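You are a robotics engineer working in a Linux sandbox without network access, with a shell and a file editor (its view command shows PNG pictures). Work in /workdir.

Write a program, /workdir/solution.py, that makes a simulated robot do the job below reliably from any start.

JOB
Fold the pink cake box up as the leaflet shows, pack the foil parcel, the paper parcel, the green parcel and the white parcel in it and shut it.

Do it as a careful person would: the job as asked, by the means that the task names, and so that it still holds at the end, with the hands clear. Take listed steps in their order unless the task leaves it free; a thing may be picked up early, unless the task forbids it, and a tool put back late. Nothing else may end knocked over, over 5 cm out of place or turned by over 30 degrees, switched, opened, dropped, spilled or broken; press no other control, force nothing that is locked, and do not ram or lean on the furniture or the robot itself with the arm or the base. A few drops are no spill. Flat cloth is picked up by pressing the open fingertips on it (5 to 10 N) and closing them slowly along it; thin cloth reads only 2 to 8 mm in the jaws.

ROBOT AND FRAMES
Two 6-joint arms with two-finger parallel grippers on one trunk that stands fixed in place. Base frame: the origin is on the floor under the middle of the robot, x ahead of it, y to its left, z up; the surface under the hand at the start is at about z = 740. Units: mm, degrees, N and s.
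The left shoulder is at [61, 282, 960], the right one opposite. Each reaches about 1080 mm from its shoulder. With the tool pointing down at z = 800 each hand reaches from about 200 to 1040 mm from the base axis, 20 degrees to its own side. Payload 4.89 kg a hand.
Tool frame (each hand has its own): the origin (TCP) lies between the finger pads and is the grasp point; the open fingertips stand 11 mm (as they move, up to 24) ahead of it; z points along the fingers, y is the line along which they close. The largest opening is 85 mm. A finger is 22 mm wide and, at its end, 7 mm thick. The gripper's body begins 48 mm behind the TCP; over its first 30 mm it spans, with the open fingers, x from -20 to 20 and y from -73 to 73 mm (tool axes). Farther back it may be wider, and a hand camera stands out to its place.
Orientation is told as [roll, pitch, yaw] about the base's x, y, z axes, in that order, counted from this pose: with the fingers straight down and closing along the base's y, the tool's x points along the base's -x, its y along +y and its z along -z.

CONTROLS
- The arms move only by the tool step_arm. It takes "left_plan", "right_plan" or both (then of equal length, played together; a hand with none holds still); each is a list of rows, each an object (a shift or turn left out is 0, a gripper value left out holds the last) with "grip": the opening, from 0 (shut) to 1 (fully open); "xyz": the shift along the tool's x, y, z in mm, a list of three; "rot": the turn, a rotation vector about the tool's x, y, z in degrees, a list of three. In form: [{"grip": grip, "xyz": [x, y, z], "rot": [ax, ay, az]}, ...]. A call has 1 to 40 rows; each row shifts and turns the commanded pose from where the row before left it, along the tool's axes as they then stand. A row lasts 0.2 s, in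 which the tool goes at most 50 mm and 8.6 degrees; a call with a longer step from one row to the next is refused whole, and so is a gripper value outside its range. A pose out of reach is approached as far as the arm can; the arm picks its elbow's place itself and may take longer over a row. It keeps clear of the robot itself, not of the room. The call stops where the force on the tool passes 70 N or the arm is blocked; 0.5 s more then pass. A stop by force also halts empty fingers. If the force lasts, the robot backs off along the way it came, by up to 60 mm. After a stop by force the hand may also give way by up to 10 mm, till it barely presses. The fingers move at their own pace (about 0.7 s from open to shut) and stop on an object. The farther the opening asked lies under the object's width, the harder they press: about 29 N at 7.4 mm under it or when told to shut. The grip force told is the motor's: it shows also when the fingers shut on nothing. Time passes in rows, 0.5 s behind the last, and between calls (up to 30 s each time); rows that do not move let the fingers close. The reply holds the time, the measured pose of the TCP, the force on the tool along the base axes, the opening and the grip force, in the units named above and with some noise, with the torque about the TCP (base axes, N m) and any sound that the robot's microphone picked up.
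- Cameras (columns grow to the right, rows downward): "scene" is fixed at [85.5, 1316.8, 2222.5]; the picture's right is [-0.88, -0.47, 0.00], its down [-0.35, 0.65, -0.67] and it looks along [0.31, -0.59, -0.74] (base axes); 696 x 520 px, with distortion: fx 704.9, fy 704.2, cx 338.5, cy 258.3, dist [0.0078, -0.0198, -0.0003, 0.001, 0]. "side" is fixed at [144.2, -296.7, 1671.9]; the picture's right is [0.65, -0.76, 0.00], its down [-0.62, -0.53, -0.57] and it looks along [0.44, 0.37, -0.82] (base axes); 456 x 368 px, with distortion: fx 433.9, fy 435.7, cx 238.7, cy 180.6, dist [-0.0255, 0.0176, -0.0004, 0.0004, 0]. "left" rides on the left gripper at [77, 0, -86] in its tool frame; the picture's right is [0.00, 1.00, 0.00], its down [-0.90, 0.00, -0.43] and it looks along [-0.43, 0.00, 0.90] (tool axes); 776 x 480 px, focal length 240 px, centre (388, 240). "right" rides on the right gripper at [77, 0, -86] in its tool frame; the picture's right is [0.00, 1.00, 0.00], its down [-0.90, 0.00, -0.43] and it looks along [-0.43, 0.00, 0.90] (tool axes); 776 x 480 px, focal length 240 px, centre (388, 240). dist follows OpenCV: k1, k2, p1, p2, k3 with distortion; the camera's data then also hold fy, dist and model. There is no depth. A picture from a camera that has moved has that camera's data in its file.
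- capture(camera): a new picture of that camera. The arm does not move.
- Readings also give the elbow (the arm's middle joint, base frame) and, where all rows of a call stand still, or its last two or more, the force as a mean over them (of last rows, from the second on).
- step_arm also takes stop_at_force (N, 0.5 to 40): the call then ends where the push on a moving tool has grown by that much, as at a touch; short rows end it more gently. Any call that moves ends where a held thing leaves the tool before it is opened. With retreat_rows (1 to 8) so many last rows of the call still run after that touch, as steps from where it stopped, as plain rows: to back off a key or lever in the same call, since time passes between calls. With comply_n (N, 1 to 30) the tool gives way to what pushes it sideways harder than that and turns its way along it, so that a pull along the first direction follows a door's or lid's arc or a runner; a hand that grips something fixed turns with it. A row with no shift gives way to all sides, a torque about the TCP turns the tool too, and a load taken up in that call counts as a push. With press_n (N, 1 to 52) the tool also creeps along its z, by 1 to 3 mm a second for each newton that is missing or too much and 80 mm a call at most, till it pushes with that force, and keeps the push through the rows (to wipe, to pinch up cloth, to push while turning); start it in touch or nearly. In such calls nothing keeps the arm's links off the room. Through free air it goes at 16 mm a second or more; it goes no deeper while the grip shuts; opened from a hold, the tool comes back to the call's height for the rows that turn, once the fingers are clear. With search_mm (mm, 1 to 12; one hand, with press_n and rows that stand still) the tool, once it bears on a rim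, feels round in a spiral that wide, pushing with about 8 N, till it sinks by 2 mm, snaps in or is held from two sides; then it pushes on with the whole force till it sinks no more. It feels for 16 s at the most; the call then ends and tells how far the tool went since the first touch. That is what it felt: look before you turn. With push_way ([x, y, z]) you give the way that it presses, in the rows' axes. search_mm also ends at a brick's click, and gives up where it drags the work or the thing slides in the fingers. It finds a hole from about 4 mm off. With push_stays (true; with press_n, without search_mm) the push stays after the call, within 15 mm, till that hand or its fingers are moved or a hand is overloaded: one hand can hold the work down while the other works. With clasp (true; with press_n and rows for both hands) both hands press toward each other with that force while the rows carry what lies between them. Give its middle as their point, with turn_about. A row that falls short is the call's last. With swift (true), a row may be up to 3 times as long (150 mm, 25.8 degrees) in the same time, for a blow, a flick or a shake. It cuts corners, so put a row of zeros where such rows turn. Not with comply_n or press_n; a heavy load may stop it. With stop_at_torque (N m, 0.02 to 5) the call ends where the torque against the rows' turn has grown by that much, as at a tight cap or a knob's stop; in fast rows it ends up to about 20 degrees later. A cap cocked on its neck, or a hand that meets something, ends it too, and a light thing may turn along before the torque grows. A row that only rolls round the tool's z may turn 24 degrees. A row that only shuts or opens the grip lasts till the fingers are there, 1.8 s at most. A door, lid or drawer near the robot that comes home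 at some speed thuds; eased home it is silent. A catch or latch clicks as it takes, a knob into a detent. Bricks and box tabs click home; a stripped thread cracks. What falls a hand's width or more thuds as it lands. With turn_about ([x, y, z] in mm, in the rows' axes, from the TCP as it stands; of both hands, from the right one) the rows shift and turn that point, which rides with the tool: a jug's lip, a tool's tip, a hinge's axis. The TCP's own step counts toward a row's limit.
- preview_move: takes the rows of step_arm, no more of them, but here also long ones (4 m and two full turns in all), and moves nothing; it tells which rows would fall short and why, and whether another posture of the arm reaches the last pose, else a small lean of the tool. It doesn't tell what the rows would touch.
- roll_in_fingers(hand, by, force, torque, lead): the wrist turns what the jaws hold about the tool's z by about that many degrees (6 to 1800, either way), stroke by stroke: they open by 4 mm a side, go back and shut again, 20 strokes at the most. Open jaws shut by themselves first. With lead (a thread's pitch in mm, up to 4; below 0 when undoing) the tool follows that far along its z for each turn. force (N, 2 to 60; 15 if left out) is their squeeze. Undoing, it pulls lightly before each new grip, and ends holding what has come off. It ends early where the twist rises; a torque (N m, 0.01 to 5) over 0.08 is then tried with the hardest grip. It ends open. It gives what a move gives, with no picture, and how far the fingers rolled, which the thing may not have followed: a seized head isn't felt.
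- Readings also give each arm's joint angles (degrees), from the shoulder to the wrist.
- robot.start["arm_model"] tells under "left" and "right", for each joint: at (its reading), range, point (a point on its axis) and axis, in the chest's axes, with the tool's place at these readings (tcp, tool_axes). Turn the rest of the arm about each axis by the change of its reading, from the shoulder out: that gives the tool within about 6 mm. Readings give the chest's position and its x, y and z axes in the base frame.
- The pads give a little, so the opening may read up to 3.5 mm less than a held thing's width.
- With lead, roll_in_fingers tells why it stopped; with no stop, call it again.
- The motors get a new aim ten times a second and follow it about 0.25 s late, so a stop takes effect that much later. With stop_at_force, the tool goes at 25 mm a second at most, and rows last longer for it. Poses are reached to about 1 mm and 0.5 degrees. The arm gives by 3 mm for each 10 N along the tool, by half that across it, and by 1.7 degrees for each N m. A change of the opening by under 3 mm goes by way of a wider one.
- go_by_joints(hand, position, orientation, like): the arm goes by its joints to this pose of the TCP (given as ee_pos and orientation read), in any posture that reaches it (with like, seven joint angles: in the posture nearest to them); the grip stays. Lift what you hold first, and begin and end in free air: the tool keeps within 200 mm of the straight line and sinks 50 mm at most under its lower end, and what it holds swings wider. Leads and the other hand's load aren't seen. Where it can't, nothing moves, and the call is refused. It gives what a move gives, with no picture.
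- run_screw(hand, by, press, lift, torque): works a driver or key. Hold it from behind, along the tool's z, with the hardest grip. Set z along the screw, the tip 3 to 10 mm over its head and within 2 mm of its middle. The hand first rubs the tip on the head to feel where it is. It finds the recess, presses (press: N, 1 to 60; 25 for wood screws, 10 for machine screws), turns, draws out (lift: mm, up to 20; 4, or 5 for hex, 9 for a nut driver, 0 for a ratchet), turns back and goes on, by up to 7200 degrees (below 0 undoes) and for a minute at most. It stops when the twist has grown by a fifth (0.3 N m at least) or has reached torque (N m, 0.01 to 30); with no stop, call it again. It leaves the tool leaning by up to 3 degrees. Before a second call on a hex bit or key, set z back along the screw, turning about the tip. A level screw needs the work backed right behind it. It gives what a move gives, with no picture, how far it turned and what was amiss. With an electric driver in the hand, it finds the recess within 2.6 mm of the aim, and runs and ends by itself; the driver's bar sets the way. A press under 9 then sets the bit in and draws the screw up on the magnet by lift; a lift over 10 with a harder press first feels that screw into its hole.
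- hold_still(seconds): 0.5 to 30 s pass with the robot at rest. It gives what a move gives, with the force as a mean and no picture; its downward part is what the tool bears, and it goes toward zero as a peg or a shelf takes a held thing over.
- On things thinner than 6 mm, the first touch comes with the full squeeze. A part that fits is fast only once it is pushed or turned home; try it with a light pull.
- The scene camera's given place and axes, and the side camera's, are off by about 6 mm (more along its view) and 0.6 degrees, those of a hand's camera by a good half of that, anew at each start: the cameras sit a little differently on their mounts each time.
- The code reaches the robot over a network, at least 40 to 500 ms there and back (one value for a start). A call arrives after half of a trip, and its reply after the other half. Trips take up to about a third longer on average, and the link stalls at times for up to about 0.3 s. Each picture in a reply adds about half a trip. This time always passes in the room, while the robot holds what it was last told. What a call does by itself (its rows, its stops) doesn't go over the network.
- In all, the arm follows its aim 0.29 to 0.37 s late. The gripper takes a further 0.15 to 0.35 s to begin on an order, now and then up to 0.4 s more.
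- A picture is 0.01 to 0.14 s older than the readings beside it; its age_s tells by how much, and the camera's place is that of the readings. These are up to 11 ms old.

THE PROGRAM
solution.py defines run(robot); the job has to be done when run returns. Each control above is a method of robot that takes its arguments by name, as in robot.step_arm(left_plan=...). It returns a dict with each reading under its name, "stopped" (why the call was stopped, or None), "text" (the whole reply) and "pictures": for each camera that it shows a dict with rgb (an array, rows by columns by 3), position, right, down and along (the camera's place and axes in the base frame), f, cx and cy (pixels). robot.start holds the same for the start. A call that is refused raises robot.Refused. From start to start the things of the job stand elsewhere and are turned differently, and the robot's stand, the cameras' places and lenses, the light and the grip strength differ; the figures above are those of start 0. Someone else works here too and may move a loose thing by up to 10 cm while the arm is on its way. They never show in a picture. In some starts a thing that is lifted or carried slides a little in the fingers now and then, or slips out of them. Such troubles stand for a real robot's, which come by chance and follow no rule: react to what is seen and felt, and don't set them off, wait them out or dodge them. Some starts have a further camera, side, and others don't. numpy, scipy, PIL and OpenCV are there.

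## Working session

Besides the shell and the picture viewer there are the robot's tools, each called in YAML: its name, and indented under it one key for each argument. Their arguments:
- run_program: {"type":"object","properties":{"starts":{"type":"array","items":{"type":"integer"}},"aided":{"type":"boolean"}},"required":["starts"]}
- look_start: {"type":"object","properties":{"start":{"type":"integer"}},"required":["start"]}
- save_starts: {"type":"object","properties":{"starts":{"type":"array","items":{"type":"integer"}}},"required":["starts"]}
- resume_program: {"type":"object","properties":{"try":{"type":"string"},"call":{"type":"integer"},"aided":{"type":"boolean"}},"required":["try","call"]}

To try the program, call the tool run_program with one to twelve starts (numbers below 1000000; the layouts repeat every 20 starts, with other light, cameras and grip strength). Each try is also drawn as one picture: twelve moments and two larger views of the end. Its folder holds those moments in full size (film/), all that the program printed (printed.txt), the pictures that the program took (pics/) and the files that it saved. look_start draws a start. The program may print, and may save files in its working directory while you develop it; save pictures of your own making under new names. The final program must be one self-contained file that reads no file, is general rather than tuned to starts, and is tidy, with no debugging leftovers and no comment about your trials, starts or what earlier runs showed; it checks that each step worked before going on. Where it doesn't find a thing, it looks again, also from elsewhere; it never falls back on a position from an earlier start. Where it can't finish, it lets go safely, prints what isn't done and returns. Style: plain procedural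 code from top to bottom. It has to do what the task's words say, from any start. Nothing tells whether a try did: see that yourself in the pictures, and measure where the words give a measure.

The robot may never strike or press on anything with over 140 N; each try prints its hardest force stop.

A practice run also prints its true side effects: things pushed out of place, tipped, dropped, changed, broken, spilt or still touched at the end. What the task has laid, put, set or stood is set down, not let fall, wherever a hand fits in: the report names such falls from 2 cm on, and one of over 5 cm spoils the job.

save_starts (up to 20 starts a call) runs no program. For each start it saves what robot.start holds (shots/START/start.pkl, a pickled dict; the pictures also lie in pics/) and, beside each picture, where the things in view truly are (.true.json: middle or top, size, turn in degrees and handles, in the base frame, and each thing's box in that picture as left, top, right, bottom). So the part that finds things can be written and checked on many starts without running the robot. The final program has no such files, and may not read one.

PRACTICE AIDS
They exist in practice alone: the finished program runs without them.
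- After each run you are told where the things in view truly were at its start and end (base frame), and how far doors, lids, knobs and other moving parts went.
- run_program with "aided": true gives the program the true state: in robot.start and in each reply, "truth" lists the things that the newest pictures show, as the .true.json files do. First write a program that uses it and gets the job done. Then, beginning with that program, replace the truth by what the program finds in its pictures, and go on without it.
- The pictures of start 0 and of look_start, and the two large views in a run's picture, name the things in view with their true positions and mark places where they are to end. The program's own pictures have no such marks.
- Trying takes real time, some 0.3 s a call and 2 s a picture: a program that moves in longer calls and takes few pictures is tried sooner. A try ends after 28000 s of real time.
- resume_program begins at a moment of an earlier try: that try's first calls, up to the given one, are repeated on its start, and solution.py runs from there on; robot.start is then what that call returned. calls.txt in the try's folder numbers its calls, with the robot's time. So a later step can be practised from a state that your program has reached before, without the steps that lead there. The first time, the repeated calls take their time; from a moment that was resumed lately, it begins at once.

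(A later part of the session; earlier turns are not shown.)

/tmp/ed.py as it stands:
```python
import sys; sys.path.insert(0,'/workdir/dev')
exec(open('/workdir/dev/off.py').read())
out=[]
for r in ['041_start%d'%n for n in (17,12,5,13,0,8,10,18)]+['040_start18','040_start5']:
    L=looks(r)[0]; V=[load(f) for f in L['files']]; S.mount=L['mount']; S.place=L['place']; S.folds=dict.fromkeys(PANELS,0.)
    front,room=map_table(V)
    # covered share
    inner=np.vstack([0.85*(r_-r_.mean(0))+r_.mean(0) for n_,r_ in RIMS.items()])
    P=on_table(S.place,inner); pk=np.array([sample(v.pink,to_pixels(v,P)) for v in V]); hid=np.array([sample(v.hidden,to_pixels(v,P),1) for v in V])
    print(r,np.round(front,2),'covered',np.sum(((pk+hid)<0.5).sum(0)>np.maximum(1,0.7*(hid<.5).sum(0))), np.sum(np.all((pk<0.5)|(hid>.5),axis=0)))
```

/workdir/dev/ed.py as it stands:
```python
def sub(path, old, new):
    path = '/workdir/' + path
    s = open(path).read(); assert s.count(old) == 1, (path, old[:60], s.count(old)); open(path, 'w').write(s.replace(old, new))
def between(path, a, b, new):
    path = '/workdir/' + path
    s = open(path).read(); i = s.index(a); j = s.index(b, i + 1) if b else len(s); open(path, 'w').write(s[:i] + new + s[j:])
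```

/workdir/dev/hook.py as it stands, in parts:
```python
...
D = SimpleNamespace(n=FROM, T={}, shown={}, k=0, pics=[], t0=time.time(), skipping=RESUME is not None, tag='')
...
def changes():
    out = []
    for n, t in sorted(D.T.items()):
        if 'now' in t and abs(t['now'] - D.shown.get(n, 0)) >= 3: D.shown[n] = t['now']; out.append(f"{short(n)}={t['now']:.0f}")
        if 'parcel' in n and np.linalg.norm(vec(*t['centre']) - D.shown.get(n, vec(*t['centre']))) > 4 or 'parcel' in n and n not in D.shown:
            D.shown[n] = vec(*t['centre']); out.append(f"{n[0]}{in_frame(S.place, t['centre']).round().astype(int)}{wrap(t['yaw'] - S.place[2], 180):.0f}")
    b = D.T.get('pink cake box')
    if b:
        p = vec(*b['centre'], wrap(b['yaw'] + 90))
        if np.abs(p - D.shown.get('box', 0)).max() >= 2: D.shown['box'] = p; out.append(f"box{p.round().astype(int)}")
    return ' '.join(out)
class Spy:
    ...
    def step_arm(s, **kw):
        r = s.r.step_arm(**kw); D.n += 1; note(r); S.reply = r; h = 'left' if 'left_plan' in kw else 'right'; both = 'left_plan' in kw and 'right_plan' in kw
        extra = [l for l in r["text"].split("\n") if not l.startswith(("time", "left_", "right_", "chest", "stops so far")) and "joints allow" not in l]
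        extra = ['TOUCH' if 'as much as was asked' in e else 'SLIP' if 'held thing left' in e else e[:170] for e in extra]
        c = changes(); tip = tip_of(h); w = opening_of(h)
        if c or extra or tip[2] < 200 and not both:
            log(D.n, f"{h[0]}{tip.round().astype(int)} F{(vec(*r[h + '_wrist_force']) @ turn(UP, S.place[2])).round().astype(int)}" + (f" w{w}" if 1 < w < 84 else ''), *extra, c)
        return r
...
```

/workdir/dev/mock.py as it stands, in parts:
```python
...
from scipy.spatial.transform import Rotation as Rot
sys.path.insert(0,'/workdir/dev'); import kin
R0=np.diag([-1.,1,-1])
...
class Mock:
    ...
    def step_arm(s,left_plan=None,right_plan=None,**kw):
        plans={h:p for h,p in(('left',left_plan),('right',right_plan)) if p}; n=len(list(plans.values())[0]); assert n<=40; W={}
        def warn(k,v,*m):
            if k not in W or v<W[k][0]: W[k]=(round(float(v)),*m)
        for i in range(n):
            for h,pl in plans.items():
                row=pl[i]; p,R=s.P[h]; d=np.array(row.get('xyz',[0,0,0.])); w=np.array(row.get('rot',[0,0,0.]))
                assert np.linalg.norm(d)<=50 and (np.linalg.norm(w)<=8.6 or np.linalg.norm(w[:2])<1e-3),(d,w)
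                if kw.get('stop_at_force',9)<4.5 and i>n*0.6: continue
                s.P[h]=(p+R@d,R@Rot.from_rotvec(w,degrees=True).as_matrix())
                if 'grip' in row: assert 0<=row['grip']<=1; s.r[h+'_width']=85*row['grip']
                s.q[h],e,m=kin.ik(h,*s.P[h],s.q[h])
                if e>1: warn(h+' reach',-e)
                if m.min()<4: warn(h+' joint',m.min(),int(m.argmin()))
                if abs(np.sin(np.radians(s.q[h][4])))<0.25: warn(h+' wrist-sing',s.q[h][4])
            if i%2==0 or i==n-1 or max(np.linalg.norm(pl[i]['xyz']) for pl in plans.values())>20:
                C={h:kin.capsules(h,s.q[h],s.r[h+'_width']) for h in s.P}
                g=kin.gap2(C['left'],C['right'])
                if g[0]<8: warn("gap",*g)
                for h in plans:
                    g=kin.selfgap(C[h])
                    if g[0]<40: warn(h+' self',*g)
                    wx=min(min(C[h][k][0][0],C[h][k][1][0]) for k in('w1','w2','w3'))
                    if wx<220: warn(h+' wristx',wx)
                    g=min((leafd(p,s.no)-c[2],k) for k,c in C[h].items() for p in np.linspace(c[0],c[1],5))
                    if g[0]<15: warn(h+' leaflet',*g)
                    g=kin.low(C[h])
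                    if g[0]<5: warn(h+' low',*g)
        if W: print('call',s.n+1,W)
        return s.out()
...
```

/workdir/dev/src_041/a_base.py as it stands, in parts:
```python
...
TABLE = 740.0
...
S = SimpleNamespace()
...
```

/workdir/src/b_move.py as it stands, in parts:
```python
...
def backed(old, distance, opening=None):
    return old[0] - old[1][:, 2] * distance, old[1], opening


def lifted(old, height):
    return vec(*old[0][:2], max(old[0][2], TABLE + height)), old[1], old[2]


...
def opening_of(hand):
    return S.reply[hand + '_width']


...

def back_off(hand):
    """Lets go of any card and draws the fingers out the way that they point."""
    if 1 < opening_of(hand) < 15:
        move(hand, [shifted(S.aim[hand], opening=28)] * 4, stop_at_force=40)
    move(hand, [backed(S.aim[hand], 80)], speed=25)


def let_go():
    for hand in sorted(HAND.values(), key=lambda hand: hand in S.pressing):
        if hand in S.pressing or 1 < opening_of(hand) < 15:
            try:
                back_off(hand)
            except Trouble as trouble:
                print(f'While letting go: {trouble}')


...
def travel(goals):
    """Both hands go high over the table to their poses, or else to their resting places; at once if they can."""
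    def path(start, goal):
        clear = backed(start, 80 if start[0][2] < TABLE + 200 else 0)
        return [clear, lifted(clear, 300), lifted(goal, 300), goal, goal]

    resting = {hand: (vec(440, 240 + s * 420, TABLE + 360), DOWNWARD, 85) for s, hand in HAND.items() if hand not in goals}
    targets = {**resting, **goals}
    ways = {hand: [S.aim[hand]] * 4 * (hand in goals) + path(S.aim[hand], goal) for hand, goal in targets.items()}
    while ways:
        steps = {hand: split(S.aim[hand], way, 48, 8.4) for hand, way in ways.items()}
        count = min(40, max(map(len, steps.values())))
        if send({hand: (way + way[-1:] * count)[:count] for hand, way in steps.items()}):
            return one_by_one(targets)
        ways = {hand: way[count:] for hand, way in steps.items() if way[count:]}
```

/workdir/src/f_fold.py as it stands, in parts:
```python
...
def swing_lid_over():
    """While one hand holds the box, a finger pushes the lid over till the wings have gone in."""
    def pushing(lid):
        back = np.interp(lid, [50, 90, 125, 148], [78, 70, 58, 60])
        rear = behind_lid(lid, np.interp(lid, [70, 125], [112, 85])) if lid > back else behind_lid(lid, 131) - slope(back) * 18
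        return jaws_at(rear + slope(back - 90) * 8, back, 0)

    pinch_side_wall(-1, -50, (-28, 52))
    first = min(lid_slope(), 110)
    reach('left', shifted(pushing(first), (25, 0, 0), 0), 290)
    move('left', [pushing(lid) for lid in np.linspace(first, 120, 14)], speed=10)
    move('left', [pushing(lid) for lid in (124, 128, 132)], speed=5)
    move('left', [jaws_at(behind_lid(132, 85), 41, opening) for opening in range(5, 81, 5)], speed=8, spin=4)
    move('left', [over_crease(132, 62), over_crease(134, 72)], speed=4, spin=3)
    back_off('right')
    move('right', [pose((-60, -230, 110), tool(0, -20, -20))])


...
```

```bash
cd /workdir && python3 - <<'E'
import sys; sys.path.insert(0,'/workdir/dev')
from ed import *
sub('src/b_move.py',"        if hand in S.pressing or 1 < opening_of(hand) < 15:","        if S.aim[hand][0][2] < TABLE + 200 or 1 < opening_of(hand) < 15:")
sub('src/b_move.py','''    def path(start, goal):
        clear = backed(start, 80 if start[0][2] < TABLE + 200 else 0)
        return [clear, lifted(clear, 300), lifted(goal, 300), goal, goal]

''','')
sub('src/b_move.py',"    ways = {hand: [S.aim[hand]] * 4 * (hand in goals) + path(S.aim[hand], goal) for hand, goal in targets.items()}",
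"    ways = {hand: [S.aim[hand]] * 4 * (hand in goals) + [lifted(S.aim[hand], 300), lifted(goal, 300), goal, goal] for hand, goal in targets.items()}")
sub('dev/mock.py',"and i>n*0.6: continue","and i>n*(0.8 if kw['stop_at_force']==3 and n>19 else 0.6): continue")
sub('dev/mock.py',"wx<220","wx<168")
sub('dev/hook.py','''(f" w{w}" if 1 < w < 84 else '')''','''(f" w{w}" if 1 < w < 84 else '') + (f" g{r[h + '_grasp_force']:.0f}" if 1 < w < 13 else '')''')
sub('dev/hook.py',"abs(t['now'] - D.shown.get(n, 0)) >= 3","abs(t['now'] - D.shown.get(n, 0)) >= (1.5 if 'top' in n else 3)")
E
(timeout 570 python3 dev/mock2.py 13 > /tmp/m1 2>&1 & timeout 570 python3 dev/mock2.py 18 > /tmp/m2 2>&1; wait); cat /tmp/m1 /tmp/m2 | grep -v 'route\|until' | cut -c1-160 | uniq | head -30; ./mk
```

```text
layout 13
   slide [26. 70.  0.]
   shut the lid | swing_lid_over 365 {'right wristx': (144,)}
   shut the lid | swing_lid_over 366 {'right wristx': (168,)}
The box is folded, packed and shut.
layout 18
   shut the lid | swing_lid_over 365 {'right wristx': (144,)}
   shut the lid | swing_lid_over 366 {'right wristx': (168,)}
The box is folded, packed and shut.
```

```bash
cd /workdir && grep -n "" dev/x_038.py | sed -n 1,80p | cut -c1-220
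```

```text
1:def unit(a): return a/np.linalg.norm(a)
2:def axes(z, x):
3:    z = unit(z); x = unit(x-z*(x@z)); return np.array([x, np.cross(z, x), z]).T
4:def lid_frame(psi, bw=87):
5:    return V(66+64*cos(bw), 0, 1+64*sin(bw)), V(cos(psi), 0, sin(psi)), V(-sin(psi), 0, cos(psi))
6:def grab_side(s, lean=-20, u=-15):
7:    h = HAND[s]; R = tool(0, lean, 0)
8:    move({h: over(h, W([u, s*103.3, 42], R, 0.5), 130)})
9:    move({h: [W([u, s*103.3, 42], R, 0)]*3}, tag='grab')
10:def drop_side(s):
11:    h = HAND[s]; p, R = S.aim[h]
12:    move({h: [(p, R, 0.35)]*3+[(p-R[:, 2]*80, R)]})
13:def wing(s, top=149, cam=1, psi=53):
14:    h = HAND[s]; name = h+' lid wing'; WATCH[:] = [name, 'lid', 'back wall', 'tuck flap']
15:    H, d, n = lid_frame(psi); side = V(0, s, 0)
16:    def at(t, g=None, back=0):
17:        w = side*cos(t)+n*sin(t); z = -unit(d+w)
18:        return W(H+d*88+side*97.5+w*32-z*back, axes(z, cam*(w-d)), g)
19:    t0 = 24 if s < 0 else 0
20:    move({h: over(h, at(t0, 0.8, 70), 230)+[at(t0, 0.8)]})
21:    move({h: [at(t0, 0.05)]*3}, tag='fork')
22:    move({h: [at(t) for t in np.linspace(t0, 90, 10)]}, v=10, w=5, tag='w90')
23:    move({h: [at(t) for t in np.linspace(90, top, 10)]}, v=10, w=4, tag='wtop')
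24:    wait(15)
25:    move({h: [at(t) for t in np.linspace(top, 88, 10)]}, v=10, w=5, tag='wback')
26:    move({h: [at(88, 0.3)]*3+[at(88, 0.3, 70)]}, tag='off')
27:def flap(h, top, psi0=53, psi1=30, cam=1, v=0, skew=0):
28:    WATCH[:] = ['tuck flap', 'lid', 'back wall', 'left lid wing', 'right lid wing']
29:    def at(t, g=None, back=0):
30:        H, d, n = lid_frame(np.interp(t, [0, top], [psi0, psi1])); f = d*cos(t)+n*sin(t); z = -(f*cos(skew)+V(0, sin(skew), 0))
31:        return W(H+d*129.6+V(0, v, 0)+f*32-z*back, axes(z, V(0, cam, 0)), g)
32:    move({h: over(h, at(0, 0.8, 70), 300)+[at(0, 0.8)]})
33:    move({h: [at(0, 0.05)]*3}, tag='fork')
34:    move({h: [at(t) for t in np.linspace(0, top, 20)]}, v=10, w=4, tag='ftop')
35:    wait(15)
36:    move({h: [at(t) for t in np.linspace(top, top*0.6, 10)]}, v=10, w=5, tag='fback')
37:    move({h: [at(top*0.6, 0.3)]*3+[at(top*0.6, 0.3, 70)]}, tag='off')
38:def shift(s, c, a):
39:    h = HAND[s]; p, R = S.aim[h]; p = S.B.T@(p-S.c); R = S.B.T@R; c0 = S.c[:2]; a0 = box_angle(); way = []
40:    for k in np.linspace(0, 1, 10):
41:        set_box(c0+k*(V(*c)-c0), a0+k*(a-a0)); way.append(W(p, R, tip=0))
42:    move({h: way}, v=15, w=4, tag='shifted')
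43:def parcels(): return ' '.join(f"{k[0]}{(S.B.T@(V(*S.now[k+' parcel']['centre'])-S.c)).round().astype(int)}{(S.now[k+' parcel']['yaw']-box_angle()+90)%180-90:.0f}" for k in ('foil', 'paper', 'green', 'white') if k+' p
44:def pack(name, v):
45:    for k in range(3):
46:        try: return pack1(name, v)
47:        except Lost: move({'right': [(*raised('right', 150), 1)]}); cap('right'); log('   lost', parcels())
48:def pack1(name, v):
49:    h = 'right'; t = S.T[name+' parcel']; WATCH[:] = []; w = t['size'][1]
50:    yaw = (t['yaw']+60) % 180-60; R = rot(UP, yaw)@R0; c = V(*t['centre'][:2], 744+4+22)
51:    move({h: over(h, (c, R, 54/85), 150)})
52:    move({h: [(c, R, (w-5)/85)]*4}, tag='grip'); S.carrying = True
53:    move({h: [(c+UP*40, R)]}, v=10); wait(1); log('   weight', S.r['right_wrist_force'], S.r['right_grasp_force'])
54:    move({h: [raised(h, 115), W([-12, -170, 93], tool(0), None, 22), W([-5, v, 93], tool(0), None, 22), W([4, v, 16], tool(0), None, 22)]}, v=30)
55:    move({h: [W([4, v, 0], tool(0), None, 22)]}, v=1.5, stop_at_force=3, tag='down')
56:    S.carrying = False; move({h: [(*S.aim[h], (w+5)/85)]*3}, tag='open')
57:    move({h: [raised(h, 115)]}, v=20); log('   ', parcels())
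58:def spread():
59:    h = 'right'
60:    move({h: over(h, W([4, 0, 6], tool(0), 0), 115)}, v=25)
61:    move({h: [W([4, 0, 6], tool(0), w/85, reach(w)) for w in range(5, 86, 5)]}, tag='spread')
62:    move({h: [W([4, 0, 12], tool(0), 0.9, 14), raised(h, 115)]}, v=20); log('   ', parcels())
63:def nudge(v0, v1):
64:    h = 'right'
65:    move({h: over(h, W([4, v0, 6], tool(0), 0), 60)}, v=25)
66:    move({h: [W([4, v1, 6], tool(0))]}, v=3, tag='nudge')
67:    move({h: [W([4, v1-4, 10], tool(0)), raised(h, 115)]}, v=20); log('   ', parcels())
68:def packall():
69:    pack('foil', 35); pack('paper', -35); spread(); pack('green', 10); nudge(-25, 8); pack('white', -17)
70:
71:def e(a): return V(cos(a), 0, sin(a))
72:HINGE = V(70.5, 0, 65)
73:def jaws(A, beta, w, cam=1):
74:    """the rear finger's inner tip edge at A, the tool's back along beta"""
75:    return W(A+e(beta+90)*w/2, axes(-e(beta), V(0, cam, 0)), w/85, reach(w))
76:def on_lid(psi, s): return HINGE+e(psi)*s+e(psi-90)*0.8
77:def push(psi):
78:    beta = np.interp(psi, [50, 90, 125, 148], [78, 70, 58, 60]); s = np.interp(psi, [70, 125], [112, 85])
79:    A = on_lid(psi, s) if psi > beta else on_lid(psi, 131)-e(beta)*18
80:    return jaws(A+e(beta-90)*8*(1 if psi < 140 else 0.3), beta, 0)
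```

```bash
cd /workdir && python3 - <<'E'
import sys; sys.path.insert(0,'/workdir/dev')
from ed import *
sub('src/b_move.py',"def back_off(hand):","def back_off(hand, distance=80):")
sub('src/b_move.py',"[backed(S.aim[hand], 80)], speed=25)","[backed(S.aim[hand], distance)], speed=25)")
sub('src/f_fold.py',"    back_off('right')\n","    back_off('right', 45)\n")
E
./mk && python3 -c "import ast;ast.parse(open('solution.py').read())"
```

```text
(no output)
```

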